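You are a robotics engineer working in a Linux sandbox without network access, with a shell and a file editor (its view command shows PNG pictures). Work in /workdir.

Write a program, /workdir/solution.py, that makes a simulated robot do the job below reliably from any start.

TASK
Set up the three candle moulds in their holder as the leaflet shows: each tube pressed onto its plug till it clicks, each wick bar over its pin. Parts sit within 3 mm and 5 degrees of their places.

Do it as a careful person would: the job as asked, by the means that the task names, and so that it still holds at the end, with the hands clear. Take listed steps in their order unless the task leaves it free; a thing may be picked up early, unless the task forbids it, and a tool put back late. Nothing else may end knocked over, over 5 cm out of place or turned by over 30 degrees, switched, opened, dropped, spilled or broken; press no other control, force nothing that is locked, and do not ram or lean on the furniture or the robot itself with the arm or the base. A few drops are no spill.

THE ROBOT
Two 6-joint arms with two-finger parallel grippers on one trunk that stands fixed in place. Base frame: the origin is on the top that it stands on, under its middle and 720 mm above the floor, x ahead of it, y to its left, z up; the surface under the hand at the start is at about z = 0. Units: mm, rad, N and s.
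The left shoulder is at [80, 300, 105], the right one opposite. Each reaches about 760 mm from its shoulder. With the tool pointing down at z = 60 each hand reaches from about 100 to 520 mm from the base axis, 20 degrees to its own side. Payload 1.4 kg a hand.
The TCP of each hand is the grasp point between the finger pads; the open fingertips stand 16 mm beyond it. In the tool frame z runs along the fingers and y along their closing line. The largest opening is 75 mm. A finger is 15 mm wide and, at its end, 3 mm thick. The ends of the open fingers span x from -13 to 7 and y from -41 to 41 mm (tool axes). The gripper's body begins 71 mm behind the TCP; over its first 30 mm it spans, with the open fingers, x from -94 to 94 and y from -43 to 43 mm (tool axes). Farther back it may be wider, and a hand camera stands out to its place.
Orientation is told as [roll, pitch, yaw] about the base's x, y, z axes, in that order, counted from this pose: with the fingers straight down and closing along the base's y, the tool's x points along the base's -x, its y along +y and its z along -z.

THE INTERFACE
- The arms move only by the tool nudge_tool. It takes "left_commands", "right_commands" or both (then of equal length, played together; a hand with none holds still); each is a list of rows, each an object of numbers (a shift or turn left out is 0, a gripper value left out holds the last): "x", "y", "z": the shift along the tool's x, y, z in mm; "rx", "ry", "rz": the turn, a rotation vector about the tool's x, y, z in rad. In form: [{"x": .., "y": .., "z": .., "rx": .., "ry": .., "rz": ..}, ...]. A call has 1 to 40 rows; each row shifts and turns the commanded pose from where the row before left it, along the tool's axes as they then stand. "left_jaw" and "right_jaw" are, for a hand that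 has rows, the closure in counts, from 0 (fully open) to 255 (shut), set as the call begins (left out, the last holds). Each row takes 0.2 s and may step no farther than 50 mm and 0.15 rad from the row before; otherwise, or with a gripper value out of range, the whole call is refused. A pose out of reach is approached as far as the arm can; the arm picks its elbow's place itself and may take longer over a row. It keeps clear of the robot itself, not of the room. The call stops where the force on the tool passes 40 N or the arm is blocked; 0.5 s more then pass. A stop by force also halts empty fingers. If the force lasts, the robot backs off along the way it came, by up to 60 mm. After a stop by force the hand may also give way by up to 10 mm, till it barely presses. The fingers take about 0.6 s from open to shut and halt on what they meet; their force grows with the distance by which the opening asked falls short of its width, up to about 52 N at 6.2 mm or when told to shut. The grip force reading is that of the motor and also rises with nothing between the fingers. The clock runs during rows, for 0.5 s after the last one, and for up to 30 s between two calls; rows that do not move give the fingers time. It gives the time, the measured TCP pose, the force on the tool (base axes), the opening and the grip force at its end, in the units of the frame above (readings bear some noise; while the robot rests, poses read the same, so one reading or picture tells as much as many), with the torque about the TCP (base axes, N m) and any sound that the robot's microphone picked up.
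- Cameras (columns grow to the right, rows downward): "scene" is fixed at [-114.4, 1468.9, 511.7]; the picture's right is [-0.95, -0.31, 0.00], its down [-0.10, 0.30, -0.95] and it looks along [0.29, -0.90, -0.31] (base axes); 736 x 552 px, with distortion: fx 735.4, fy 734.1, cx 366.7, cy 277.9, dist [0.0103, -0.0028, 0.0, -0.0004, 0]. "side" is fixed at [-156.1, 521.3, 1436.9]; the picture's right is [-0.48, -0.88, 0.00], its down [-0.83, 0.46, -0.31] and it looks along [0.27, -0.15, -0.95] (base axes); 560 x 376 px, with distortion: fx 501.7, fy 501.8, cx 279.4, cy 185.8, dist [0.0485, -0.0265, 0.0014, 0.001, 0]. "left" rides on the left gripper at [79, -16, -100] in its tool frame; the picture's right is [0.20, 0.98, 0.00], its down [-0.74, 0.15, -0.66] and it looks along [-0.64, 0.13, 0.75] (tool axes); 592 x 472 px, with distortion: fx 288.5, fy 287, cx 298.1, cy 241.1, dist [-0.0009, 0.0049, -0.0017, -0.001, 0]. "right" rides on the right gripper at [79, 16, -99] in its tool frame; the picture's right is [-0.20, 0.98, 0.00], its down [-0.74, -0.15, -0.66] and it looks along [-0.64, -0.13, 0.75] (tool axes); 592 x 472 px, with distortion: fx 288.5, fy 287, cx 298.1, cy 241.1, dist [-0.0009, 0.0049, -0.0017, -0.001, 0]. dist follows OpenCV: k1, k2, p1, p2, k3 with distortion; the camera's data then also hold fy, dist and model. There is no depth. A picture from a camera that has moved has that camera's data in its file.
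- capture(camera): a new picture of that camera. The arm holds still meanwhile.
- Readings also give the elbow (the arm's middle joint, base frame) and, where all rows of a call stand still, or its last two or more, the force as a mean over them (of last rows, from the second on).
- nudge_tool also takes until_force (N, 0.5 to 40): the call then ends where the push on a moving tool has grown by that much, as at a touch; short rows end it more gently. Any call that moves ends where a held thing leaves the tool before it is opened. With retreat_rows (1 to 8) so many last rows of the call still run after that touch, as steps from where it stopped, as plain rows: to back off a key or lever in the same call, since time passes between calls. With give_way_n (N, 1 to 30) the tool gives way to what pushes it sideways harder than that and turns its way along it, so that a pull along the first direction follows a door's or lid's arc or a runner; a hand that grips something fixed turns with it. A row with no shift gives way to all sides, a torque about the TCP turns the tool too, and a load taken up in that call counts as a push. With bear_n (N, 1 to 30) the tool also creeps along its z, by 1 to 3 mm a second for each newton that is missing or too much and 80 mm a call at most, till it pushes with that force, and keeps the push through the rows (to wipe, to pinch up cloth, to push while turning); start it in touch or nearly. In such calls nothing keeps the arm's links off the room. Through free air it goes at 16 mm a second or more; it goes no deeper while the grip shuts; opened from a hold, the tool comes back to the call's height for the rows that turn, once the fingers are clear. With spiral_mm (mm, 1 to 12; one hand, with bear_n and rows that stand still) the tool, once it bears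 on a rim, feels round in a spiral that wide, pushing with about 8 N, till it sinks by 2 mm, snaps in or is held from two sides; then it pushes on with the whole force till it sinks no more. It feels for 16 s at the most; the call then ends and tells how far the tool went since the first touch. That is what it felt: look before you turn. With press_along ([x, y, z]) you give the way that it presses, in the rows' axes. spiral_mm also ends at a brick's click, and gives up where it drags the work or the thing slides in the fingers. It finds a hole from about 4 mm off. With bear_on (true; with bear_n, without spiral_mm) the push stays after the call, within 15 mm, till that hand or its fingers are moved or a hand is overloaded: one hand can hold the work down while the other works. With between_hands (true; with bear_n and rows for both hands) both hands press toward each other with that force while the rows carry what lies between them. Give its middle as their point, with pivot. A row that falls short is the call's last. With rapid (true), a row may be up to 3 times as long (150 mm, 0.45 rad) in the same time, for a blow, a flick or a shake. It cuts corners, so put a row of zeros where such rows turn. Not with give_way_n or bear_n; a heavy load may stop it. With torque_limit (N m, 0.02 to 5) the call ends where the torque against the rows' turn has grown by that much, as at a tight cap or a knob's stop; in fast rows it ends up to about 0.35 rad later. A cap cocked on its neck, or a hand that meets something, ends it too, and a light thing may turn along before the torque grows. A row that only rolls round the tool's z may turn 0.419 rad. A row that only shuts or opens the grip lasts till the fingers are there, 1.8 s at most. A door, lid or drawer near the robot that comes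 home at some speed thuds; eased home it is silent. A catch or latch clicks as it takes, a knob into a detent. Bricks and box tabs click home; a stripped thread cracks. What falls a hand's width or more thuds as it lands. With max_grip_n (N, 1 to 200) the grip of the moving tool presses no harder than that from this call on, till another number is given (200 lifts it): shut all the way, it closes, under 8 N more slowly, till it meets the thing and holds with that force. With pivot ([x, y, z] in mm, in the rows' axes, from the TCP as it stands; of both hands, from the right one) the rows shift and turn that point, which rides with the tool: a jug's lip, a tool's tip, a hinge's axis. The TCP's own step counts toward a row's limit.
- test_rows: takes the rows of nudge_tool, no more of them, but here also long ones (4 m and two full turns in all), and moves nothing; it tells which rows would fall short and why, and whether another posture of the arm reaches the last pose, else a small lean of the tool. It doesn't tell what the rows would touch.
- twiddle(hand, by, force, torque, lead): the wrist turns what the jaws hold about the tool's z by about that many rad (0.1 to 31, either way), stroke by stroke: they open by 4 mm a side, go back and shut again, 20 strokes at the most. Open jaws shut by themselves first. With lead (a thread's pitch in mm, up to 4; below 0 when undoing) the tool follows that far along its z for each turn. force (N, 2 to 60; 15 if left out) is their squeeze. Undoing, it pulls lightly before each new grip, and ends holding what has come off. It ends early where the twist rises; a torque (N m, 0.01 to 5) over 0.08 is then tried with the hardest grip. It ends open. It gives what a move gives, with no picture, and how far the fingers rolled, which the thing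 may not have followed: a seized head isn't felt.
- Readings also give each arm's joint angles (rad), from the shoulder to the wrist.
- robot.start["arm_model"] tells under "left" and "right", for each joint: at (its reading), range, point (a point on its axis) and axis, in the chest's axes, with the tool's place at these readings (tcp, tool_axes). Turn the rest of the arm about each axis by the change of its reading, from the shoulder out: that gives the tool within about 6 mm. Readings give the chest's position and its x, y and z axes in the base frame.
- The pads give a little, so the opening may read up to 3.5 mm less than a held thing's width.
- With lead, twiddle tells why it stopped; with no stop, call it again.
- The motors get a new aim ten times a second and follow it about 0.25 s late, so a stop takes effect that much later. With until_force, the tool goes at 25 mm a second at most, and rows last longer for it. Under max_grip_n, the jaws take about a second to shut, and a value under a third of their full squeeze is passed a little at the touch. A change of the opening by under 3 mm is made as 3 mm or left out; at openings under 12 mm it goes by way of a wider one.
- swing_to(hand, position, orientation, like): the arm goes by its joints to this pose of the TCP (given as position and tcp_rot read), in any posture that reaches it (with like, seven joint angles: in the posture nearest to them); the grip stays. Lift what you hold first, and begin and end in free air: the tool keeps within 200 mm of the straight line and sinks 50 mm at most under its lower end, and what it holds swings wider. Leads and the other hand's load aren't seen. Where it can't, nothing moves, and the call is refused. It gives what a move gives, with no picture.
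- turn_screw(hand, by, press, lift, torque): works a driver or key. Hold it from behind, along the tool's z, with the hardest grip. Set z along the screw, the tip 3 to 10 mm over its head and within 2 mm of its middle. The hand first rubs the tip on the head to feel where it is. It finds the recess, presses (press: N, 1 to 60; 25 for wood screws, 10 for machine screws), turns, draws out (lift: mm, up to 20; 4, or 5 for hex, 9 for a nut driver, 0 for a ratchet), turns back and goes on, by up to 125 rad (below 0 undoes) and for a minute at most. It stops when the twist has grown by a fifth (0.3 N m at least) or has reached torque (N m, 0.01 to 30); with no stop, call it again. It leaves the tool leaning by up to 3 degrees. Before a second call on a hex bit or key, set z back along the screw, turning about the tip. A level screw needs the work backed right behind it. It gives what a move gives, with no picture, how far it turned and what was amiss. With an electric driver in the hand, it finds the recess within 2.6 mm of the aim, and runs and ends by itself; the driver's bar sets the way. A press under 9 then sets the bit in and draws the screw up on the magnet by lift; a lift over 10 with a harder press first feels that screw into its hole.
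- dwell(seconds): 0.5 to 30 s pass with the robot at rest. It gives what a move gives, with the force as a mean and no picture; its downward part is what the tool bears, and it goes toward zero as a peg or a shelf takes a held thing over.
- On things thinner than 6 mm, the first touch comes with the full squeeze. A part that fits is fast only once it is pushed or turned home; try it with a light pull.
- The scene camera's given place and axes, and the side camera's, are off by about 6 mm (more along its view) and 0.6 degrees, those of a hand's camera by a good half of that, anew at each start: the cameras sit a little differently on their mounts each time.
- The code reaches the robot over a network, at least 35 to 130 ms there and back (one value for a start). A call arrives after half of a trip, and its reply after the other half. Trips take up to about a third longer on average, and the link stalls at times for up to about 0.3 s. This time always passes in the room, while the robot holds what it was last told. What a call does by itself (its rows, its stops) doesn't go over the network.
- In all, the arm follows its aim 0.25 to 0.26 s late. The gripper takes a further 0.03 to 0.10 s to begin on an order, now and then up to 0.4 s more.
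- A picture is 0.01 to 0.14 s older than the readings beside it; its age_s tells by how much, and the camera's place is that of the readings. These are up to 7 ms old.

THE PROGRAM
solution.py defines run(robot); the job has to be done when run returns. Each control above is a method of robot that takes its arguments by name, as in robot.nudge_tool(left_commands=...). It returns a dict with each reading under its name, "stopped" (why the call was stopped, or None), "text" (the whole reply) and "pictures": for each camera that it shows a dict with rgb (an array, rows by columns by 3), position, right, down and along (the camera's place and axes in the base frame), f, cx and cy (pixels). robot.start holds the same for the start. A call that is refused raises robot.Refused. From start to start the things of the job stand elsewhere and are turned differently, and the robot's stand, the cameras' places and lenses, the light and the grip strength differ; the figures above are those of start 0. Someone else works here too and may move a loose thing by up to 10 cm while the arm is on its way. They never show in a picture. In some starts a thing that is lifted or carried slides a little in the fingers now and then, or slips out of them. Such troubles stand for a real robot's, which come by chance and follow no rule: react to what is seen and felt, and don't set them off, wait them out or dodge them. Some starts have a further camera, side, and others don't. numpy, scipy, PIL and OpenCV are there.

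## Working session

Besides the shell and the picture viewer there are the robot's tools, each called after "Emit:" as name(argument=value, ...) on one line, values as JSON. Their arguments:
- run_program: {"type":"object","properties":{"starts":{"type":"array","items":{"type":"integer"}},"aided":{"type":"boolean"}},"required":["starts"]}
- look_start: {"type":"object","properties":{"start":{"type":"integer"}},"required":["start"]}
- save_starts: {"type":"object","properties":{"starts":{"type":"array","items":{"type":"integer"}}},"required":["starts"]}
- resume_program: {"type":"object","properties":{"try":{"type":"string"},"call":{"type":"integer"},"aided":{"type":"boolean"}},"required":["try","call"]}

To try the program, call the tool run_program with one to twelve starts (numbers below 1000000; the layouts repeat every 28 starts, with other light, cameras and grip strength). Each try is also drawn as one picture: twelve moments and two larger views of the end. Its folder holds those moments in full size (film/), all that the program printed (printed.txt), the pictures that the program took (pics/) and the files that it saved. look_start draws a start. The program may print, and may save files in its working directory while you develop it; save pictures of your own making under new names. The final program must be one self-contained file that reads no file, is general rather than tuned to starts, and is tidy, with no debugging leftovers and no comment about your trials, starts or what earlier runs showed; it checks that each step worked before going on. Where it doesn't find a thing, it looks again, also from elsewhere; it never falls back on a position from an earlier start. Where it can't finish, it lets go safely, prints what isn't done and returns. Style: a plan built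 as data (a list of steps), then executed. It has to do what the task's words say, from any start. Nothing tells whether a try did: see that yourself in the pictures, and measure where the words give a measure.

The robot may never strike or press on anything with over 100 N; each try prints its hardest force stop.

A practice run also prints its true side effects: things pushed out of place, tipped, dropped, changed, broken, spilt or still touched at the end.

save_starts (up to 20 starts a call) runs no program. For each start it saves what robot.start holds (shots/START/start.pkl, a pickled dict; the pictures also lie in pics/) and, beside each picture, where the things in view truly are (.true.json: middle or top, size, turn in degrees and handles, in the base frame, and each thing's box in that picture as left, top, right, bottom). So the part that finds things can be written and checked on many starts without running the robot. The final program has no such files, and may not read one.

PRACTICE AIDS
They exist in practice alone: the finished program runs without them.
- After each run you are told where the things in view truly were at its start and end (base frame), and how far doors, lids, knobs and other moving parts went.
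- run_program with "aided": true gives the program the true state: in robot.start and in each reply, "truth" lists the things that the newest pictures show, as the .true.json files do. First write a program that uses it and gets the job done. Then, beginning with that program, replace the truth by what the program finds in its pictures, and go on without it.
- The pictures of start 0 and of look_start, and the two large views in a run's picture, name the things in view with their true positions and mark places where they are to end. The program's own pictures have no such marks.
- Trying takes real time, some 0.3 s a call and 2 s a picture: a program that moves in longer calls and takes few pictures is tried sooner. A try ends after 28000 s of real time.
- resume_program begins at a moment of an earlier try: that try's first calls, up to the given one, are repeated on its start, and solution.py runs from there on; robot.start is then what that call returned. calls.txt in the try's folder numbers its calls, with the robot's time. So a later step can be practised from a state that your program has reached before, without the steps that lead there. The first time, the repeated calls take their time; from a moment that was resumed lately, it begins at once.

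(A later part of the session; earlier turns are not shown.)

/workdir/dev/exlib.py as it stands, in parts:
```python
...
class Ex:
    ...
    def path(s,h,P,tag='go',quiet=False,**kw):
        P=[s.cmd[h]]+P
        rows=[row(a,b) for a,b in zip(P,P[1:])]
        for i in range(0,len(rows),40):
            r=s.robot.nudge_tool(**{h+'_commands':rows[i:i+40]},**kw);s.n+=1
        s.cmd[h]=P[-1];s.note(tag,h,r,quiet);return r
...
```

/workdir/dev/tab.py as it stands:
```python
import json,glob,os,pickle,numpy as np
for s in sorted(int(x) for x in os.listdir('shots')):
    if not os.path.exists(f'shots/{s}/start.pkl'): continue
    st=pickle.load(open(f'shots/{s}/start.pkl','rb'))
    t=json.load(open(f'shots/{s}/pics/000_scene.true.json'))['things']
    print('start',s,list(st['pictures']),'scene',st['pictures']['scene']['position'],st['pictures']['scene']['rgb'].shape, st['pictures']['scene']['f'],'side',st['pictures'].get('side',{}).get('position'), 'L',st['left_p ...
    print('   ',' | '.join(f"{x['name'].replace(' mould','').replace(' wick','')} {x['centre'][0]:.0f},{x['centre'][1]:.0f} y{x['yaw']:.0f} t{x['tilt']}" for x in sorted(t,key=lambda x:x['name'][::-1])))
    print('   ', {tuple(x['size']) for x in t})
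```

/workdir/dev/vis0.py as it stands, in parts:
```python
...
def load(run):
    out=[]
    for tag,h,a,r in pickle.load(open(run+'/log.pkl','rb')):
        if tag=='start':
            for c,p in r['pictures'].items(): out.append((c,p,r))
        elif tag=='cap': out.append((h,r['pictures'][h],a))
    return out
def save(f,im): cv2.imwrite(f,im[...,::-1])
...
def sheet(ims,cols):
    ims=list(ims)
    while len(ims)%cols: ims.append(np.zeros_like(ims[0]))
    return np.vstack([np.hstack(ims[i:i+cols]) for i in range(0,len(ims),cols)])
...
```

```bash
cd /workdir; python3 dev/tab.py | cut -c1-420; cat shots/0/pics/000_scene.true.json | head -c 2500; cat dev/sheet.py dev/crop.py
```

```text
start 0 ['scene', 'right', 'left', 'side'] scene [-114.4 1468.9  511.7] (552, 736, 3) 735.4 side [-156.1  521.3 1436.9] L [396.6, 295.1, 112.6] (472, 592, 3) 288.5
    middle tube 420,286 y-69 t90 | slim tube 203,59 y148 t90 | stout tube 402,-235 y-11 t90 | middle plug 278,545 y-50 t0 | slim plug 138,511 y-177 t0 | stout plug 304,676 y160 t0 | middle bar 200,301 y-161 t0 | long bar 438,82 y37 t0 | short bar 174,145 y-10 t0 | leaflet 615,466 y-85 t0
    {(420.0, 193.0, 265.0), (54.0, 14.0, 17.0), (45.0, 45.0, 100.0), (74.0, 14.0, 17.0), (50.0, 50.0, 137.0), (60.0, 60.0, 107.0), (40.0, 40.0, 167.0), (55.0, 55.0, 70.0), (35.0, 35.0, 130.0), (64.0, 14.0, 17.0)}
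start 1 ['scene', 'right', 'left', 'side'] scene [ 476.5 1357.5  406.9] (552, 736, 3) 735.4 side [ 299.   -48.2 1089.1] L [397.7, 295.1, 112.7] (472, 592, 3) 288.5
    middle tube 173,-80 y40 t90 | slim tube 341,-164 y156 t90 | stout tube 232,149 y-152 t90 | middle plug 591,427 y-46 t0 | slim plug 408,297 y94 t0 | stout plug 422,-31 y-170 t0 | middle bar 255,300 y-121 t0 | long bar 565,199 y-5 t0 | short bar 18,-122 y-105 t0 | leaflet 742,40 y-129 t0
    {(420.0, 193.0, 265.0), (54.0, 14.0, 17.0), (45.0, 45.0, 100.0), (74.0, 14.0, 17.0), (50.0, 50.0, 137.0), (60.0, 60.0, 107.0), (40.0, 40.0, 167.0), (55.0, 55.0, 70.0), (35.0, 35.0, 130.0), (64.0, 14.0, 17.0)}
start 2 ['scene', 'right', 'left', 'side'] scene [ 517.5 1085.5  481. ] (552, 736, 3) 678.4 side [ 234.7  525.7 1109.4] L [188.0, 629.4, 110.4] (472, 592, 3) 288.5
    middle tube -80,-126 y10 t90 | slim tube 102,128 y-125 t90 | stout tube 105,-53 y-1 t90 | middle plug 493,277 y31 t0 | slim plug 261,201 y6 t0 | stout plug 666,435 y-156 t0 | middle bar 553,525 y-178 t0 | long bar 357,301 y99 t0 | short bar 358,-44 y-113 t0
    {(54.0, 14.0, 17.0), (45.0, 45.0, 100.0), (74.0, 14.0, 17.0), (50.0, 50.0, 137.0), (60.0, 60.0, 107.0), (40.0, 40.0, 167.0), (55.0, 55.0, 70.0), (35.0, 35.0, 130.0), (64.0, 14.0, 17.0)}
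start 3 ['scene', 'right', 'left', 'side'] scene [1209.9  392.1  423.1] (552, 736, 3) 612.7 side [ 313.   303.6 1055. ] L [397.1, 295.5, 124.4] (472, 592, 3) 288.5
    middle tube 344,-156 y-57 t90 | slim tube 118,-138 y118 t90 | stout tube 263,180 y-104 t90 | middle plug 691,-77 y-43 t0 | slim plug 472,138 y-25 t0 | stout plug 481,-141 y153 t0 | middle bar 368,115 y-97 t0 | long bar 214,-141 y132 t0 | short bar 489,64 y-98 t0 | leaflet 584,-352 y-175 t0
    {(420.0, 193.0, 265.0), (54.0, 14.0, 17.0), (45.0, 45.0, 100.0), (74.0, 14.0, 17.0), (50.0, 50.0, 137.0), (60.0, 60.0, 107.0), (40.0, 40.0, 167.0), (55.0, 55.0, 70.0), (35.0, 35.0, 130.0), (64.0, 14.0, 17.0)}
start 4 ['scene', 'right', 'left', 'side'] scene [ 432.4 1027.2  395.8] (552, 736, 3) 735.3 side [ 587.3  -86.3 1033.7] L [398.2, 295.3, 114.8] (472, 592, 3) 288.5
    middle tube 292,-6 y150 t90 | slim tube 399,119 y-138 t90 | stout tube 188,-89 y-7 t90 | middle plug 692,373 y131 t0 | slim plug 522,232 y-51 t0 | stout plug 605,326 y175 t0 | middle bar 142,199 y67 t0 | long bar 267,235 y-161 t0 | short bar 85,123 y-15 t0 | leaflet 703,111 y-126 t0
    {(420.0, 193.0, 265.0), (54.0, 14.0, 17.0), (45.0, 45.0, 100.0), (74.0, 14.0, 17.0), (50.0, 50.0, 137.0), (60.0, 60.0, 107.0), (40.0, 40.0, 167.0), (55.0, 55.0, 70.0), (35.0, 35.0, 130.0), (64.0, 14.0, 17.0)}
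start 5 ['scene', 'right', 'left', 'side'] scene [1125.9 1548.4  425.7] (552, 736, 3) 735.4 side [ 284.7  617.1 1316.5] L [399.0, 295.3, 119.5] (472, 592, 3) 288.5
    middle tube 222,-118 y-160 t90 | slim tube 185,27 y2 t90 | stout tube 322,-62 y-43 t90 | middle plug 701,258 y-24 t0 | slim plug 595,169 y71 t0 | stout plug 336,253 y-159 t0 | middle bar 445,473 y-122 t0 | long bar 393,23 y-13 t0 | short bar 107,-109 y-155 t0 | leaflet 672,-8 y-141 t0
    {(420.0, 193.0, 265.0), (54.0, 14.0, 17.0), (45.0, 45.0, 100.0), (74.0, 14.0, 17.0), (50.0, 50.0, 137.0), (60.0, 60.0, 107.0), (40.0, 40.0, 167.0), (55.0, 55.0, 70.0), (35.0, 35.0, 130.0), (64.0, 14.0, 17.0)}
start 6 ['scene', 'right', 'left', 'side'] scene [ -265.4 -1020.8   408.1] (552, 736, 3) 689.1 side [-184.6   47.1 1425.4] L [396.0, 295.3, 112.5] (472, 592, 3) 288.5
    middle tube 189,-269 y-118 t90 | slim tube 415,-297 y58 t90 | stout tube 222,-654 y-106 t90 | middle plug 183,123 y-69 t0 | slim plug 234,207 y12 t0 | stout plug 412,-123 y-124 t0 | middle bar 178,-427 y-70 t0 | long bar 271,-21 y-73 t0 | short bar 351,-494 y-108 t0 | leaflet 593,-114 y-91 t0
    {(420.0, 193.0, 265.0), (54.0, 14.0, 17.0), (45.0, 45.0, 100.0), (74.0, 14.0, 17.0), (50.0, 50.0, 137.0), (60.0, 60.0, 107.0), (40.0, 40.0, 167.0), (55.0, 55.0, 70.0), (35.0, 35.0, 130.0), (64.0, 14.0, 17.0)}
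start 7 ['scene', 'right', 'left', 'side'] scene [599.  931.4 321. ] (552, 736, 3) 555.4 side [ 306.4  -54.6 1020.7] L [398.3, 295.5, 114.6] (472, 592, 3) 288.5
    middle tube 75,-98 y-3 t90 | slim tube 125,203 y63 t90 | stout tube 226,5 y-62 t90 | middle plug 251,362 y-16 t0 | slim plug 503,221 y140 t0 | stout plug 537,295 y136 t0 | middle bar 389,88 y-97 t0 | long bar 421,160 y165 t0 | short bar 68,92 y-124 t0 | leaflet 587,41 y-136 t0
    {(420.0, 193.0, 265.0), (54.0, 14.0, 17.0), (45.0, 45.0, 100.0), (74.0, 14.0, 17.0), (50.0, 50.0, 137.0), (60.0, 60.0, 107.0), (40.0, 40.0, 167.0), (55.0, 55.0, 70.0), (35.0, 35.0, 130.0), (64.0, 14.0, 17.0)}
start 9 ['scene', 'right', 'left', 'side'] scene [ 625.4 1090.8  339.3] (552, 736, 3) 603.5 side [ 445.9   25.5 1106.8] L [395.5, 295.5, 112.4] (472, 592, 3) 288.5
    middle tube 465,59 y-132 t90 | slim tube 155,110 y-89 t90 | stout tube 143,-165 y-41 t90 | middle plug 770,410 y-9 t0 | slim plug 510,301 y-17 t0 | stout plug 368,299 y151 t0 | middle bar 391,54 y40 t0 | long bar 265,166 y-78 t0 | short bar 555,111 y164 t0 | leaflet 671,-48 y-138 t0
    {(420.0, 193.0, 265.0), (54.0, 14.0, 17.0), (45.0, 45.0, 100.0), (74.0, 14.0, 17.0), (50.0, 50.0, 137.0), (60.0, 60.0, 107.0), (40.0, 40.0, 167.0), (55.0, 55.0, 70.0), (35.0, 35.0, 130.0), (64.0, 14.0, 17.0)}
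start 10 ['scene', 'right', 'left', 'side'] scene [696.2 911.  490.4] (552, 736, 3) 627.6 side [  81.6   52.7 1080.3] L [160.3, 541.8, 123.7] (472, 592, 3) 288.5
    middle tube 196,159 y-165 t90 | slim tube 460,39 y-138 t90 | stout tube 199,-190 y129 t90 | middle plug 285,574 y113 t0 | slim plug 239,341 y-170 t0 | stout plug 292,459 y-174 t0 | middle bar 465,241 y-33 t0 | long bar 152,415 y120 t0 | short bar 291,2 y-61 t0
    {(54.0, 14.0, 17.0), (45.0, 45.0, 100.0), (74.0, 14.0, 17.0), (50.0, 50.0, 137.0), (60.0, 60.0, 107.0), (40.0, 40.0, 167.0), (55.0, 55.0, 70.0), (35.0, 35.0, 130.0), (64.0, 14.0, 17.0)}
start 11 ['scene', 'right', 'left', 'side'] scene [ 416.6 1076.2  467.2] (552, 736, 3) 735.4 side [ 103.7  275.  1099.3] L [396.0, 295.0, 113.0] (472, 592, 3) 288.5
    middle tube 86,113 y-142 t90 | slim tube 268,-164 y139 t90 | stout tube 384,-35 y135 t90 | middle plug 581,484 y-102 t0 | slim plug 558,224 y-38 t0 | stout plug 678,335 y130 t0 | middle bar 292,164 y-67 t0 | long bar 445,386 y167 t0 | short bar 102,-109 y75 t0 | leaflet 745,26 y-138 t0
    {(420.0, 193.0, 265.0), (54.0, 14.0, 17.0), (45.0, 45.0, 100.0), (74.0, 14.0, 17.0), (50.0, 50.0, 137.0), (60.0, 60.0, 107.0), (40.0, 40.0, 167.0), (55.0, 55.0, 70.0), (35.0, 35.0, 130.0), (64.0, 14.0, 17.0)}
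start 12 ['scene', 'right', 'left', 'side'] scene [ 961.3 1060.6  387.3] (552, 736, 3) 735.4 side [ -51.8  377.3 1442.9] L [396.9, 294.7, 113.2] (472, 592, 3) 288.5
    middle tube 276,-27 y153 t90 | slim tube 382,-229 y141 t90 | stout tube 128,85 y-135 t90 | middle plug 485,480 y4 t0 | slim plug 694,491 y4 t0 | stout plug 572,238 y-89 t0 | middle bar 447,317 y163 t0 | long bar 442,27 y126 t0 | short bar 516,128 y-160 t0 | leaflet 621,-15 y-137 t0
    {(420.0, 193.0, 265.0), (54.0, 14.0, 17.0), (45.0, 45.0, 100.0), (74.0, 14.0, 17.0), (50.0, 50.0, 137.0), (60.0, 60.0, 107.0), (40.0, 40.0, 167.0), (55.0, 55.0, 70.0), (35.0, 35.0, 130.0), (64.0, 14.0, 17.0)}
start 13 ['scene', 'right', 'left', 'side'] scene [-509.6 -142.8  411.2] (552, 736, 3) 564.5 side [ 310.2  590.4 1398.7] L [395.9, 294.7, 114.0] (472, 592, 3) 288.5
    middle tube 403,29 y29 t90 | slim tube 276,-152 y-147 t90 | stout tube 328,256 y75 t90 | middle plug 529,458 y-59 t0 | slim plug 394,313 y-40 t0 | stout plug 393,435 y-72 t0 | middle bar 566,345 y-173 t0 | long bar 620,279 y-134 t0 | short bar 133,-118 y171 t0 | leaflet 633,-25 y-145 t0
    {(420.0, 193.0, 265.0), (54.0, 14.0, 17.0), (45.0, 45.0, 100.0), (74.0, 14.0, 17.0), (50.0, 50.0, 137.0), (60.0, 60.0, 107.0), (40.0, 40.0, 167.0), (55.0, 55.0, 70.0), (35.0, 35.0, 130.0), (64.0, 14.0, 17.0)}
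start 14 ['scene', 'right', 'left', 'side'] scene [ -601.5 -1174.6   562.4] (552, 736, 3) 735.4 side [-151.7   59.1 1443. ] L [398.5, 295.6, 116.2] (472, 592, 3) 288.5
    middle tube 357,-604 y85 t90 | slim tube 229,-583 y-77 t90 | stout tube 155,-447 y-120 t90 | middle plug 240,82 y-127 t0 | slim plug 139,-77 y128 t0 | stout plug 417,-181 y104 t0 | middle bar 314,-29 y-51 t0 | long bar 387,-269 y-25 t0 | short bar 119,-142 y-174 t0 | leaflet 591,-28 y-89 t0
    {(420.0, 193.0, 265.0), (54.0, 14.0, 17.0), (45.0, 45.0, 100.0), (74.0, 14.0, 17.0), (50.0, 50.0, 137.0), (60.0, 60.0, 107.0), (40.0, 40.0, 167.0), (55.0, 55.0, 70.0), (35.0, 35.0, 130.0), (64.0, 14.0, 17.0)}
start 15 ['scene', 'right', 'left', 'side'] scene [ 433.3 1038.2  545.6] (552, 736, 3) 578.4 side [ 439.6   22.7 1110.9] L [396.4, 294.8, 111.8] (472, 592, 3) 288.5
    middle tube 64,-113 y-23 t90 | slim tube 136,16 y-123 t90 | stout tube 267,-180 y114 t90 | middle plug 707,483 y-69 t0 | slim plug 258,153 y-86 t0 | stout plug 570,276 y58 t0 | middle bar 268,343 y-10 t0 | long bar 392,-20 y-92 t0 | short bar 380,-108 y140 t0 | leaflet 746,50 y-128 t0
    {(420.0, 193.0, 265.0), (54.0, 14.0, 17.0), (45.0, 45.0, 100.0), (74.0, 14.0, 17.0), (50.0, 50.0, 137.0), (60.0, 60.0, 107.0), (40.0, 40.0, 167.0), (55.0, 55.0, 70.0), (35.0, 35.0, 130.0), (64.0, 14.0, 17.0)}
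start 16 ['scene', 'right', 'left', 'side'] scene [ 806.5 1040.9  366.1] (552, 736, 3) 634.0 side [ 105.   406.5 1104.4] L [188.5, 628.8, 114.4] (472, 592, 3) 288.5
    middle tube 173,-78 y-82 t90 | slim tube 141,161 y70 t90 | stout tube 316,275 y-68 t90 | middle plug 542,305 y44 t0 | slim plug 452,561 y15 t0 | stout plug 600,419 y74 t0 | middle bar 646,315 y70 t0 | long bar 338,475 y105 t0 | short bar 376,55 y-65 t0 | leaflet 639,49 y-131 t0
    {(420.0, 193.0, 265.0), (54.0, 14.0, 17.0), (45.0, 45.0, 100.0), (74.0, 14.0, 17.0), (50.0, 50.0, 137.0), (60.0, 60.0, 107.0), (40.0, 40.0, 167.0), (55.0, 55.0, 70.0), (35.0, 35.0, 130.0), (64.0, 14.0, 17.0)}
start 17 ['scene', 'right', 'left', 'side'] scene [   29.1 -1171.8   437.6] (552, 736, 3) 735.4 side [-143.4    8.3 1474.2] L [397.1, 295.3, 115.2] (472, 592, 3) 288.5
    middle tube 312,-430 y-93 t90 | slim tube 314,-662 y-81 t90 | stout tube 193,-438 y-178 t90 | middle plug 160,-6 y134 t0 | slim plug 391,-230 y75 t0 | stout plug 294,101 y9 t0 | middle bar 127,-175 y-83 t0 | long bar 432,-353 y18 t0 | short bar 204,-136 y-105 t0 | leaflet 555,-40 y-85 t0
    {(420.0, 193.0, 265.0), (54.0, 14.0, 17.0), (45.0, 45.0, 100.0), (74.0, 14.0, 17.0), (50.0, 50.0, 137.0), (60.0, 60.0, 107.0), (40.0, 40.0, 167.0), (55.0, 55.0, 70.0), (35.0, 35.0, 130.0), (64.0, 14.0, 17.0)}
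start 18 ['scene', 'right', 'left', 'side'] scene [1207.3  571.3  557.1] (552, 736, 3) 735.4 side [ 511.5  412.4 1064.8] L [397.0, 294.6, 126.3] (472, 592, 3) 288.5
    middle tube 391,-96 y2 t90 | slim tube 207,-205 y91 t90 | stout tube 227,-56 y15 t90 | middle plug 780,195 y-3 t0 | slim plug 589,21 y-69 t0 | stout plug 746,-38 y-124 t0 | middle bar 527,92 y-29 t0 | long bar 526,222 y169 t0 | short bar 293,189 y15 t0 | leaflet 632,-250 y-180 t0
    {(420.0, 193.0, 265.0), (54.0, 14.0, 17.0), (45.0, 45.0, 100.0), (74.0, 14.0, 17.0), (50.0, 50.0, 137.0), (60.0, 60.0, 107.0), (40.0, 40.0, 167.0), (55.0, 55.0, 70.0), (35.0, 35.0, 130.0), (64.0, 14.0, 17.0)}
start 19 ['scene', 'right', 'left', 'side'] scene [-1171.8  -637.2   535.5] (552, 736, 3) 735.4 side [ 264.4  655.2 1398.9] L [396.5, 295.4, 112.6] (472, 592, 3) 288.5
    middle tube 348,-24 y-126 t90 | slim tube 328,53 y112 t0 | stout tube 0,-130 y-166 t90 | middle plug 508,365 y-91 t0 | slim plug 577,505 y-123 t0 | stout plug 336,317 y-88 t0 | middle bar 480,147 y56 t0 | long bar 227,258 y-46 t0 | short bar 389,-118 y-105 t0 | leaflet 651,43 y-128 t0
    {(420.0, 193.0, 265.0), (54.0, 14.0, 17.0), (45.0, 45.0, 100.0), (74.0, 14.0, 17.0), (50.0, 50.0, 137.0), (60.0, 60.0, 107.0), (40.0, 40.0, 167.0), (55.0, 55.0, 70.0), (35.0, 35.0, 130.0), (64.0, 14.0, 17.0)}
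start 20 ['scene', 'right', 'left', 'side'] scene [1197.8  555.2  319.4] (552, 736, 3) 735.4 side [ 761.9 1732.9 1562.1] L [398.5, 295.0, 109.6] (472, 592, 3) 288.5
    middle tube 187,-7 y105 t90 | slim tube 333,-65 y-137 t90 | stout tube 337,-208 y-150 t90 | middle plug 636,390 y145 t0 | slim plug 577,179 y92 t0 | stout plug 589,315 y-122 t0 | middle bar 303,366 y41 t0 | long bar 412,23 y-84 t0 | short bar 255,196 y78 t0 | leaflet 670,37 y-136 t0
    {(420.0, 193.0, 265.0), (54.0, 14.0, 17.0), (45.0, 45.0, 100.0), (74.0, 14.0, 17.0), (50.0, 50.0, 137.0), (60.0, 60.0, 107.0), (40.0, 40.0, 167.0), (55.0, 55.0, 70.0), (35.0, 35.0, 130.0), (64.0, 14.0, 17.0)}
start 21 ['scene', 'right', 'left', 'side'] scene [-541.7 -177.3  333.6] (552, 736, 3) 548.0 side [ -88.7  434.6 1399.1] L [394.6, 295.1, 113.1] (472, 592, 3) 288.5
    middle tube 299,-115 y-44 t90 | slim tube 247,-179 y-78 t90 | stout tube 110,-37 y155 t90 | middle plug 465,285 y-46 t0 | slim plug 267,374 y-91 t0 | stout plug 622,377 y138 t0 | middle bar 231,195 y121 t0 | long bar 457,126 y-95 t0 | short bar 343,-45 y91 t0 | leaflet 606,-13 y-139 t0
    {(420.0, 193.0, 265.0), (54.0, 14.0, 17.0), (45.0, 45.0, 100.0), (74.0, 14.0, 17.0), (50.0, 50.0, 137.0), (60.0, 60.0, 107.0), (40.0, 40.0, 167.0), (55.0, 55.0, 70.0), (35.0, 35.0, 130.0), (64.0, 14.0, 17.0)}
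start 22 ['scene', 'right', 'left', 'side'] scene [-310.8 -246.6  539.4] (552, 736, 3) 725.0 side [ 434.1 -111.3 1407.8] L [393.8, 295.6, 116.0] (472, 592, 3) 288.5
    middle tube 318,-204 y-116 t90 | slim tube 334,-77 y23 t90 | stout tube 276,309 y-46 t90 | middle plug 557,127 y-40 t0 | slim plug 623,441 y-58 t0 | stout plug 544,286 y-127 t0 | middle bar 137,133 y-81 t0 | long bar 160,-5 y10 t0 | short bar 419,278 y-157 t0 | leaflet 653,-32 y-123 t0
    {(420.0, 193.0, 265.0), (54.0, 14.0, 17.0), (45.0, 45.0, 100.0), (74.0, 14.0, 17.0), (50.0, 50.0, 137.0), (60.0, 60.0, 107.0), (40.0, 40.0, 167.0), (55.0, 55.0, 70.0), (35.0, 35.0, 130.0), (64.0, 14.0, 17.0)}
start 23 ['scene', 'right', 'left', 'side'] scene [ 342.2 1128.1  363.2] (552, 736, 3) 641.2 side [  77.2  423.  1058.6] L [396.9, 294.6, 124.4] (472, 592, 3) 288.5
    middle tube 145,-16 y-120 t90 | slim tube 159,188 y124 t90 | stout tube 278,284 y89 t90 | middle plug 360,351 y-155 t0 | slim plug 436,400 y-5 t0 | stout plug 656,358 y-35 t0 | middle bar 542,220 y-90 t0 | long bar 534,419 y94 t0 | short bar 398,-42 y58 t0 | leaflet 683,61 y-126 t0
    {(420.0, 193.0, 265.0), (54.0, 14.0, 17.0), (45.0, 45.0, 100.0), (74.0, 14.0, 17.0), (50.0, 50.0, 137.0), (60.0, 60.0, 107.0), (40.0, 40.0, 167.0), (55.0, 55.0, 70.0), (35.0, 35.0, 130.0), (64.0, 14.0, 17.0)}
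start 24 ['scene', 'right', 'left', 'side'] scene [-620.3   82.   446.5] (552, 736, 3) 547.4 side [  21.9  460.9 1442.8] L [396.1, 295.3, 112.5] (472, 592, 3) 288.5
    middle tube 232,169 y-53 t0 | slim tube 416,8 y-87 t90 | stout tube 142,113 y-143 t90 | middle plug 543,331 y-45 t0 | slim plug 634,216 y155 t0 | stout plug 334,497 y64 t0 | middle bar 408,307 y-84 t0 | long bar 493,94 y146 t0 | short bar 356,239 y-121 t0 | leaflet 707,3 y-130 t0
    {(420.0, 193.0, 265.0), (54.0, 14.0, 17.0), (45.0, 45.0, 100.0), (74.0, 14.0, 17.0), (50.0, 50.0, 137.0), (60.0, 60.0, 107.0), (40.0, 40.0, 167.0), (55.0, 55.0, 70.0), (35.0, 35.0, 130.0), (64.0, 14.0, 17.0)}
start 25 ['scene', 'right', 'left', 'side'] scene [-480.9    7.3  449.7] (552, 736, 3) 607.8 side [ 170.9  662.5 1385.4] L [397.4, 295.3, 104.9] (472, 592, 3) 288.5
    middle tube 301,-50 y-2 t90 | slim tube 301,238 y-77 t90 | stout tube 217,41 y81 t90 | middle plug 649,362 y130 t0 | slim plug 526,72 y31 t0 | stout plug 437,311 y7 t0 | middle bar 177,137 y-177 t0 | long bar 597,286 y-139 t0 | short bar 437,-33 y-66 t0
    {(54.0, 14.0, 17.0), (45.0, 45.0, 100.0), (74.0, 14.0, 17.0), (50.0, 50.0, 137.0), (60.0, 60.0, 107.0), (40.0, 40.0, 167.0), (55.0, 55.0, 70.0), (35.0, 35.0, 130.0), (64.0, 14.0, 17.0)}
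start 26 ['scene', 'right', 'left', 'side'] scene [1234.   166.1  444.3] (552, 736, 3) 656.9 side [ 232.2  261.5 1150.1] L [391.9, 294.5, 114.6] (472, 592, 3) 288.5
    middle tube -110,84 y-120 t90 | slim tube 94,120 y-10 t90 | stout tube 136,45 y180 t90 | middle plug 686,6 y138 t0 | slim plug 461,103 y131 t0 | stout plug 255,-160 y148 t0 | middle bar 458,-119 y169 t0 | long bar 149,-163 y122 t0 | short bar 487,-8 y-29 t0 | leaflet 589,-309 y-177 t0
    {(420.0, 193.0, 265.0), (54.0, 14.0, 17.0), (45.0, 45.0, 100.0), (74.0, 14.0, 17.0), (50.0, 50.0, 137.0), (60.0, 60.0, 107.0), (40.0, 40.0, 167.0), (55.0, 55.0, 70.0), (35.0, 35.0, 130.0), (64.0, 14.0, 17.0)}
start 27 ['scene', 'right', 'left', 'side'] scene [-618.4  803.5  403.1] (552, 736, 3) 735.4 side [-109.8 -480.4 1391.3] L [397.7, 295.2, 107.3] (472, 592, 3) 288.5
    middle tube 307,-581 y172 t90 | slim tube 413,-425 y-166 t90 | stout tube 242,-435 y-80 t90 | middle plug 169,-142 y81 t0 | slim plug 259,9 y111 t0 | stout plug 198,150 y-84 t0 | middle bar 379,-71 y169 t0 | long bar 106,-447 y-177 t0 | short bar 385,-315 y119 t0 | leaflet 576,30 y-80 t0
    {(420.0, 193.0, 265.0), (54.0, 14.0, 17.0), (45.0, 45.0, 100.0), (74.0, 14.0, 17.0), (50.0, 50.0, 137.0), (60.0, 60.0, 107.0), (40.0, 40.0, 167.0), (55.0, 55.0, 70.0), (35.0, 35.0, 130.0), (64.0, 14.0, 17.0)}
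start 28 ['scene', 'right', 'left', 'side'] scene [  27.8 1138.5  477.8] (552, 736, 3) 611.2 side [ 238.2  -98.2 1489.7] L [396.9, 295.0, 112.1] (472, 592, 3) 288.5
    middle tube 420,286 y-69 t90 | slim tube 203,59 y148 t90 | stout tube 402,-235 y-11 t90 | middle plug 278,545 y-50 t0 | slim plug 138,511 y-177 t0 | stout plug 304,676 y160 t0 | middle bar 200,301 y-161 t0 | long bar 438,82 y37 t0 | short bar 174,145 y-10 t0 | leaflet 615,466 y-85 t0
    {(420.0, 193.0, 265.0), (54.0, 14.0, 17.0), (45.0, 45.0, 100.0), (74.0, 14.0, 17.0), (50.0, 50.0, 137.0), (60.0, 60.0, 107.0), (40.0, 40.0, 167.0), (55.0, 55.0, 70.0), (35.0, 35.0, 130.0), (64.0, 14.0, 17.0)}
start 29 ['scene', 'right', 'left', 'side'] scene [-810.1 -272.4  555.9] (552, 736, 3) 735.4 side [-144.7   99.2 1357.9] L [397.8, 295.3, 113.0] (472, 592, 3) 288.5
    middle tube 173,-80 y40 t90 | slim tube 341,-164 y156 t90 | stout tube 232,149 y-152 t90 | middle plug 591,427 y-46 t0 | slim plug 408,297 y94 t0 | stout plug 422,-31 y-170 t0 | middle bar 255,300 y-121 t0 | long bar 565,199 y-5 t0 | short bar 18,-122 y-105 t0 | leaflet 742,40 y-129 t0
    {(420.0, 193.0, 265.0), (54.0, 14.0, 17.0), (45.0, 45.0, 100.0), (74.0, 14.0, 17.0), (50.0, 50.0, 137.0), (60.0, 60.0, 107.0), (40.0, 40.0, 167.0), (55.0, 55.0, 70.0), (35.0, 35.0, 130.0), (64.0, 14.0, 17.0)}
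start 36 ['scene', 'right', 'left', 'side'] scene [1202.4  239.7  526.3] (552, 736, 3) 564.6 side [ 373.4  205.9 1112.9] L [398.4, 295.3, 118.4] (472, 592, 3) 288.5
    middle tube -72,-116 y107 t90 | slim tube 114,-79 y-90 t90 | stout tube 227,-142 y12 t90 | middle plug 487,145 y54 t0 | slim plug 757,-38 y-39 t0 | stout plug 633,120 y53 t0 | middle bar 166,40 y25 t0 | long bar 31,-152 y-98 t0 | short bar 364,-180 y-110 t0 | leaflet 628,-276 y169 t0
    {(420.0, 193.0, 265.0), (54.0, 14.0, 17.0), (45.0, 45.0, 100.0), (74.0, 14.0, 17.0), (50.0, 50.0, 137.0), (60.0, 60.0, 107.0), (40.0, 40.0, 167.0), (55.0, 55.0, 70.0), (35.0, 35.0, 130.0), (64.0, 14.0, 17.0)}
{"time_s": 0.0, "things": [{"name": "slim mould plug", "centre": [138.0, 511.0, 84.0], "size": [40.0, 40.0, 167.0], "yaw": -177.0, "tilt": 0, "foot_top_z": [0.0, 167.0], "box": [380, 299, 407, 411]}, {"name": "short wick bar", "centre": [174.0, 145.0, 9.0], "size": [54.0, 14.0, 17.0], "yaw": -10.0, "tilt": 0, "foot_top_z": [0.0, 17.0], "box": [412, 307, 440, 322]}, {"name": "middle mould plug", "centre": [278.0, 545.0, 69.0], "size": [50.0, 50.0, 137.0], "yaw": -50.0, "tilt": 0, "foot_top_z": [0.0, 137.0], "box": [280, 315, 314, 409]}, {"name": "middle wick bar", "centre": [200.0, 301.0, 9.0], "size": [64.0, 14.0, 17.0], "yaw": -161.0, "tilt": 0, "foot_top_z": [0.0, 17.0], "box": [373, 336, 410, 348]}, {"name": "stout mould plug", "centre": [304.0, 676.0, 54.0], "size": [60.0, 60.0, 107.0], "yaw": 160.0, "tilt": 0, "foot_top_z": [0.0, 107.0], "box": [218, 368, 264, 453]}, {"name": "long wick bar", "centre": [438.0, 82.0, 9.0], "size": [74.0, 14.0, 17.0], "yaw": 37.0, "tilt": 0, "foot_top_z": [0.0, 17.0], "box": [293, 284, 329, 297]}, {"name": "slim mould tube", "centre": [203.0, 59.0, 18.0], "size": [35.0, 35.0, 130.0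], "yaw": 148.0, "tilt": 90, "foot_top_z": [0.0, 35.0], "box": [393, 279, 441, 312]}, {"name": "middle mould tube", "centre": [420.0, 286.0, 23.0], "size": [45.0, 45.0, 100.0], "yaw": -69.0, "tilt": 90, "foot_top_z": [0.0, 45.0], "box": [266, 297, 293, 339]}, {"name": "stout mould tube", "centre": [402.0, -235.0, 27.0], "size": [55.0, 55.0, 70.0], "yaw": -11.0, "tilt": 90, "foot_top_z": [0.0, 55.0], "box": [353, 233, 389, 259]}, {"name": "leaflet", "centre": [615.0, 466.0, 133.0], "size": [420.0, 193.0, 265.0], "yaw": -85.0, "tilt": 0, "foot_top_z": [0.0, 265.0], "box": [-1, 177, 232, 416]}]}import sys,cv2,numpy as np
# sheet.py out cols width files...
out=sys.argv[1]; cols=int(sys.argv[2]); w=int(sys.argv[3]); fs=sys.argv[4:]
ims=[]
for f in fs:
    im=cv2.imread(f); 
    if im is None: continue
    h=int(im.shape[0]*w/im.shape[1]); im=cv2.resize(im,(w,h),interpolation=cv2.INTER_AREA if w<im.shape[1] else cv2.INTER_CUBIC)
    lab=f.replace('shots/','').replace('runs/','').replace('/pics','')[-34:]
    cv2.putText(im,lab,(3,14),0,0.45,(0,0,0),3);cv2.putText(im,lab,(3,14),0,0.45,(0,255,255),1)
    ims.append(im)
H=max(i.shape[0] for i in ims)
rows=(len(ims)+cols-1)//cols
S=np.zeros((rows*H,cols*w,3),np.uint8)
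for k,i in enumerate(ims): S[k//cols*H:k//cols*H+i.shape[0],k%cols*w:(k%cols+1)*w]=i
cv2.imwrite(out,S)
import sys,cv2,numpy as np
# crop.py out cols size  file:cx:cy:half ...
out=sys.argv[1];cols=int(sys.argv[2]);w=int(sys.argv[3]);ims=[]
for a in sys.argv[4:]:
    f,x,y,h=a.split(':');x,y,h=int(x),int(y),int(h)
    im=cv2.copyMakeBorder(cv2.imread(f),300,300,300,300,0)[300+y-h:300+y+h,300+x-h:300+x+h]
    ims.append(cv2.resize(im,(w,w),interpolation=cv2.INTER_CUBIC))
while len(ims)%cols: ims.append(np.zeros_like(ims[0]))
cv2.imwrite(out,np.vstack([np.hstack(ims[i:i+cols]) for i in range(0,len(ims),cols)]))
```

View /workdir/start0/pics/000_scene.png

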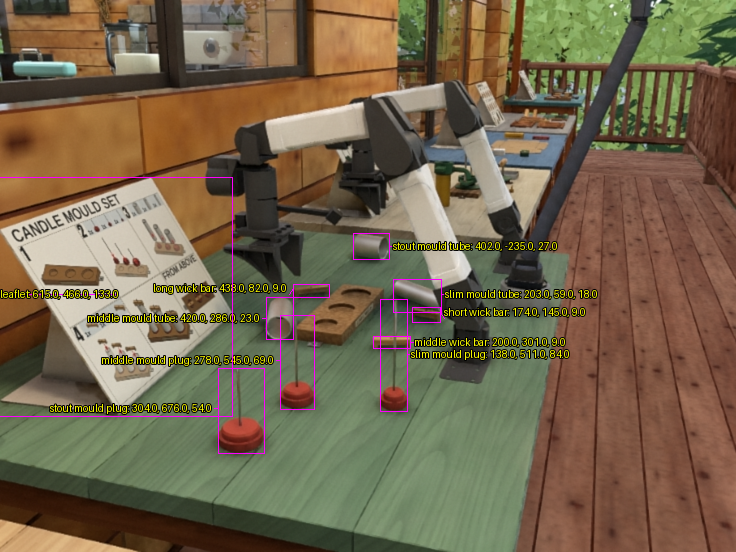

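View /workdir/start0/pics/000_side.png

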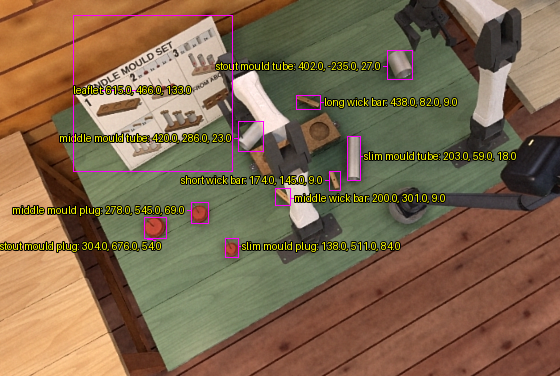

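View /workdir/start0/pics/000_left.png

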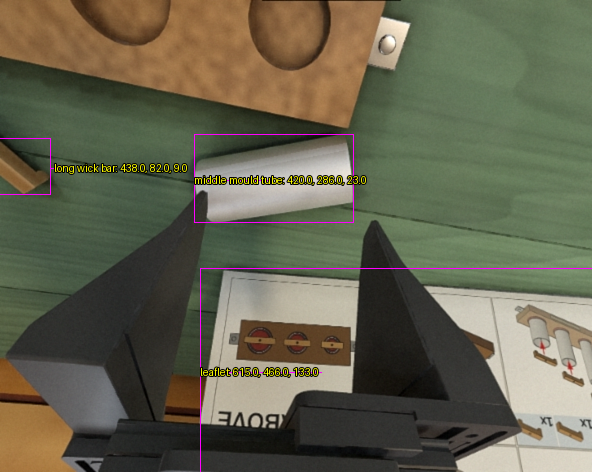

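```bash
cd /workdir; cat dev/t.py | head -80; ls runs runs/006_start4/pics; python3 - <<'E'
import pickle,os,numpy as np
for s in sorted(int(x) for x in os.listdir('shots')):
    if not os.path.exists(f'shots/{s}/start.pkl'): continue
    st=pickle.load(open(f'shots/{s}/start.pkl','rb'))
    print(s,st['left_position'],st['left_tcp_rot'],st['right_position'],st['right_tcp_rot'])
E
```

```text
from vis0 import *
D=load('runs/006_start4');p=D[4][1]
M0=np.array([[0.2032, -0.7385, -0.6429, 76.9816], [0.9791, 0.1532, 0.1335, -15.7793], [-0.0001, -0.6566, 0.7542, -97.1584], [0.0, 0.0, 0.0, 1.0]])
M=M0@twist(np.r_[-.2,-1.4,-11.7,np.radians([-.37,.04,.06])])
def tri(os,ds):
    A=sum(np.eye(3)-np.outer(d,d) for d in ds);b=sum((np.eye(3)-np.outer(d,d))@o for o,d in zip(os,ds));X=np.linalg.solve(A,b);return X,[np.linalg.norm(np.cross(X-o,d)).round(2) for o,d in zip(os,ds)]
px=lambda a,o:((a[0]/3.4-.5+60),((a[1]-o)/3.4-.5+180))
for s,n,a,b in [(-1,'tip',(547,36),(735,953)),(-1,'knee',(457,148),(679,1065)),(-1,'sh',(105,415),(428,1340)),(-1,'corner',(54,494),(403,1411)),(-1,'inner',(326,530),(648,1447)),(-1,'slit',(367,443),(668,1362)),(1,'tip',(1072,129),(903,984)),(1,'knee',(1155,255),(968,1113)),(1,'sh',(1365,497),(1148,1368)),(1,'base',(1485,717),(1219,1572)),(1,'slit',(1232,552),(978,1400)),(1,'inner',(1280,640),(1006,1496)),(1,'block',(850,620),(535,1468))]:
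    ds=[unit(M[:3,:3]@rays(p,[px(q,o)])[0]) for q,o in ((a,0),(b,884))]
    print(s,n,*tri([M[:3,3]-[0,s*37.5,0],M[:3,3]-[0,s*11,0]],ds))
def onplane(uv,ax,val):
    d=M[:3,:3]@rays(p,[uv])[0];return M[:3,3]+d*(val-M[ax,3])/d[ax]
for a in [(560,45),(557,90),(548,140),(500,380),(433,678)]: print('innerL',onplane(px(a,0),1,-37.5))
for a in [(1060,133),(1042,175),(1033,220),(1018,400),(1003,612)]: print('innerR',onplane(px(a,0),1,37.5))
for a in [(360,677),(815,712)]: print('rail',onplane(px(a,0),2,-72))
print('rail',onplane(px((1273,1608),884),2,-72))
# side view of the gripper from the scene camera
D=load('runs/005_start4');sc=[d for d in D if d[0]=='scene'][2:]
for (c,p,r),ax,pts in [(sc[0],1,{'tip':(323,249),'tip2':(319,236),'fx':(432,209),'back':(352,62),'mid':(347,130),'cam':(509,252),'camtop':(522,240),'stalk':(477,133),'motor':(570,62),'motor2':(448,140),'box':(415,42),'mo3':(500,30)})]:
    T=pose(Ro.from_euler('xyz',r['left_tcp_rot']).as_matrix()@DOWN,r['left_position']);C=inv(T)@campose(p)
    for k,uv in pts.items():
        d=C[:3,:3]@rays(p,[uv])[0];yy={'tip':40,'tip2':40,'fx':62,'back':55,'mid':45,'cam':-16,'camtop':-16}.get(k,0);print(k,C[:3,3]+d*(yy-C[1,3])/d[1])
for (c,p,r),pts in [(sc[2],{'tipA':(296,763-552),'tipB':(383,813-552),'A':(316,645-552),'B':(459,738-552),'B2':(455,722-552),'railA':(346,655-552),'railB':(443,688-552),'m1':(402,603-552),'m2':(466,622-552)})]:
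    T=pose(Ro.from_euler('xyz',r['left_tcp_rot']).as_matrix()@DOWN,r['left_position']);C=inv(T)@campose(p);print(C[:3,3])
    for k,uv in pts.items():
        d=C[:3,:3]@rays(p,[uv])[0];yy={'m1':-44,'m2':-44}.get(k,0);print(k,C[:3,3]+d*(yy-C[0,3])/d[0])
# mast
ims=[]
for s,c in [(0,'scene'),(1,'scene'),(13,'scene'),(20,'side'),(10,'scene'),(3,'scene')]:
    st=pickle.load(open(f'shots/{s}/start.pkl','rb'));p=st['pictures'][c];T=inv(campose(p))
    L=[ring([0,0,0],56,40),ring([0,0,42],56,40),ring([0,0,110],40,30)]+[ring([-.28*(z-110),0,z],25,16) for z in range(150,1000,100)]+[ring([60,y,z],45,30) for y in (-300,300) for z in (0,60)]+[(box([25,y-100,0],[95,y+100,8],np.zeros(3),(9,20,2)))[k][:2] for y in (-300,300) for k in range(12)]
    P=np.concatenate([l[0] for l in L]);im=draw(p,T,P,np.ones(len(P),bool),k=2);im=cv2.dilate(im,np.ones((2,2)));ims.append(cv2.resize(im,(640,480),interpolation=cv2.INTER_AREA))
save('pics/a.png',sheet(ims,3))
runs:
002_start1
004_start4
005_start4
006_start4

runs/006_start4/pics:
000_left.json
000_left.png
000_right.json
000_right.png
000_scene.json
000_scene.png
000_side.json
000_side.png
005_left.json
005_left.png
007_left.json
007_left.png
009_left.json
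009_left.png
012_left.json
012_left.png
014_left.json
014_left.png
016_left.json
016_left.png
098_right.json
098_right.png
101_right.json
101_right.png
103_right.json
103_right.png
105_right.json
105_right.png
108_right.json
108_right.png
110_right.json
110_right.png
0 [396.6, 295.1, 112.6] [-0.009, 0.018, 0.003] [396.8, -296.1, 119.3] [0.005, 0.033, -0.012]
1 [397.7, 295.1, 112.7] [-0.007, 0.014, 0.004] [397.7, -295.6, 119.0] [0.007, 0.03, 0.0]
2 [188.0, 629.4, 110.4] [0.012, 0.007, 0.005] [396.2, -295.2, 120.4] [0.009, 0.035, -0.005]
3 [397.1, 295.5, 124.4] [-0.009, 0.014, 0.005] [387.3, -220.7, 126.6] [0.002, 0.028, 0.002]
4 [398.2, 295.3, 114.8] [-0.007, 0.012, 0.004] [395.8, -295.7, 119.2] [0.007, 0.036, -0.005]
5 [399.0, 295.3, 119.5] [-0.009, 0.007, 0.004] [396.9, -295.5, 119.3] [0.009, 0.033, 0.002]
6 [396.0, 295.3, 112.5] [-0.009, 0.021, 0.004] [397.8, -295.6, 118.9] [0.005, 0.028, -0.007]
7 [398.3, 295.5, 114.6] [-0.007, 0.014, 0.003] [387.3, -221.1, 122.2] [0.002, 0.024, 0.003]
9 [395.5, 295.5, 112.4] [-0.009, 0.023, 0.002] [397.0, -295.9, 119.4] [0.009, 0.032, -0.003]
10 [160.3, 541.8, 123.7] [0.01, 0.005, 0.003] [398.0, -295.9, 121.3] [0.009, 0.021, -0.005]
11 [396.0, 295.0, 113.0] [-0.007, 0.019, 0.002] [397.3, -294.7, 119.1] [0.01, 0.03, 0.0]
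12 [396.9, 294.7, 113.2] [-0.009, 0.017, 0.002] [397.3, -295.2, 119.6] [0.009, 0.031, -0.002]
13 [395.9, 294.7, 114.0] [-0.009, 0.021, 0.002] [394.2, -295.0, 120.9] [0.009, 0.042, 0.0]
14 [398.5, 295.6, 116.2] [-0.005, 0.009, 0.002] [398.6, -296.0, 118.5] [0.005, 0.026, -0.004]
15 [396.4, 294.8, 111.8] [-0.007, 0.019, 0.0] [396.9, -294.9, 118.8] [0.009, 0.033, -0.004]
16 [188.5, 628.8, 114.4] [0.009, 0.005, 0.007] [394.1, -294.7, 124.2] [0.007, 0.038, -0.002]
17 [397.1, 295.3, 115.2] [-0.007, 0.014, 0.003] [397.7, -296.1, 121.1] [0.005, 0.023, -0.002]
18 [397.0, 294.6, 126.3] [-0.009, 0.019, -0.002] [298.1, -243.2, 124.4] [0.004, 0.026, 0.005]
19 [396.5, 295.4, 112.6] [-0.007, 0.019, 0.001] [398.3, -295.8, 119.1] [0.007, 0.024, -0.005]
20 [398.5, 295.0, 109.6] [-0.011, 0.01, 0.001] [399.2, -295.4, 119.0] [0.009, 0.024, -0.002]
21 [394.6, 295.1, 113.1] [-0.008, 0.025, 0.002] [397.2, -295.2, 119.1] [0.009, 0.031, -0.005]
22 [393.8, 295.6, 116.0] [-0.007, 0.028, 0.005] [396.9, -295.2, 119.2] [0.009, 0.033, -0.005]
23 [396.9, 294.6, 124.4] [-0.011, 0.019, -0.002] [397.5, -295.1, 123.4] [0.009, 0.016, -0.002]
24 [396.1, 295.3, 112.5] [-0.009, 0.021, 0.002] [395.9, -295.7, 119.1] [0.005, 0.037, -0.003]
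25 [397.4, 295.3, 104.9] [-0.007, 0.014, 0.002] [396.6, -295.2, 119.2] [0.007, 0.035, -0.002]
26 [391.9, 294.5, 114.6] [-0.009, 0.036, 0.001] [388.2, -219.5, 119.5] [0.005, 0.028, 0.007]
27 [397.7, 295.2, 107.3] [-0.007, 0.014, 0.002] [394.9, -294.8, 123.5] [0.009, 0.037, -0.001]
28 [396.9, 295.0, 112.1] [-0.009, 0.018, 0.004] [397.1, -296.0, 119.3] [0.004, 0.035, -0.01]
29 [397.8, 295.3, 113.0] [-0.007, 0.012, 0.003] [397.3, -295.9, 119.2] [0.007, 0.028, 0.0]
36 [398.4, 295.3, 118.4] [-0.007, 0.01, 0.002] [379.1, -408.5, 119.1] [-0.002, 0.026, -0.005]
```

```bash
cd /workdir; python3 - <<'E'
import sys; sys.path.insert(0,'dev')
from vis0 import *
L=load('runs/006_start4')
ims=[(np.clip((p['rgb']/255.)**.6*255,0,255)).astype(np.uint8) for c,p,r in L[4:]]
print(len(ims))
save('pics/a.png',sheet([ims[i] for i in (0,2,3,6,8,9)],3))
E
```

```text
12
```

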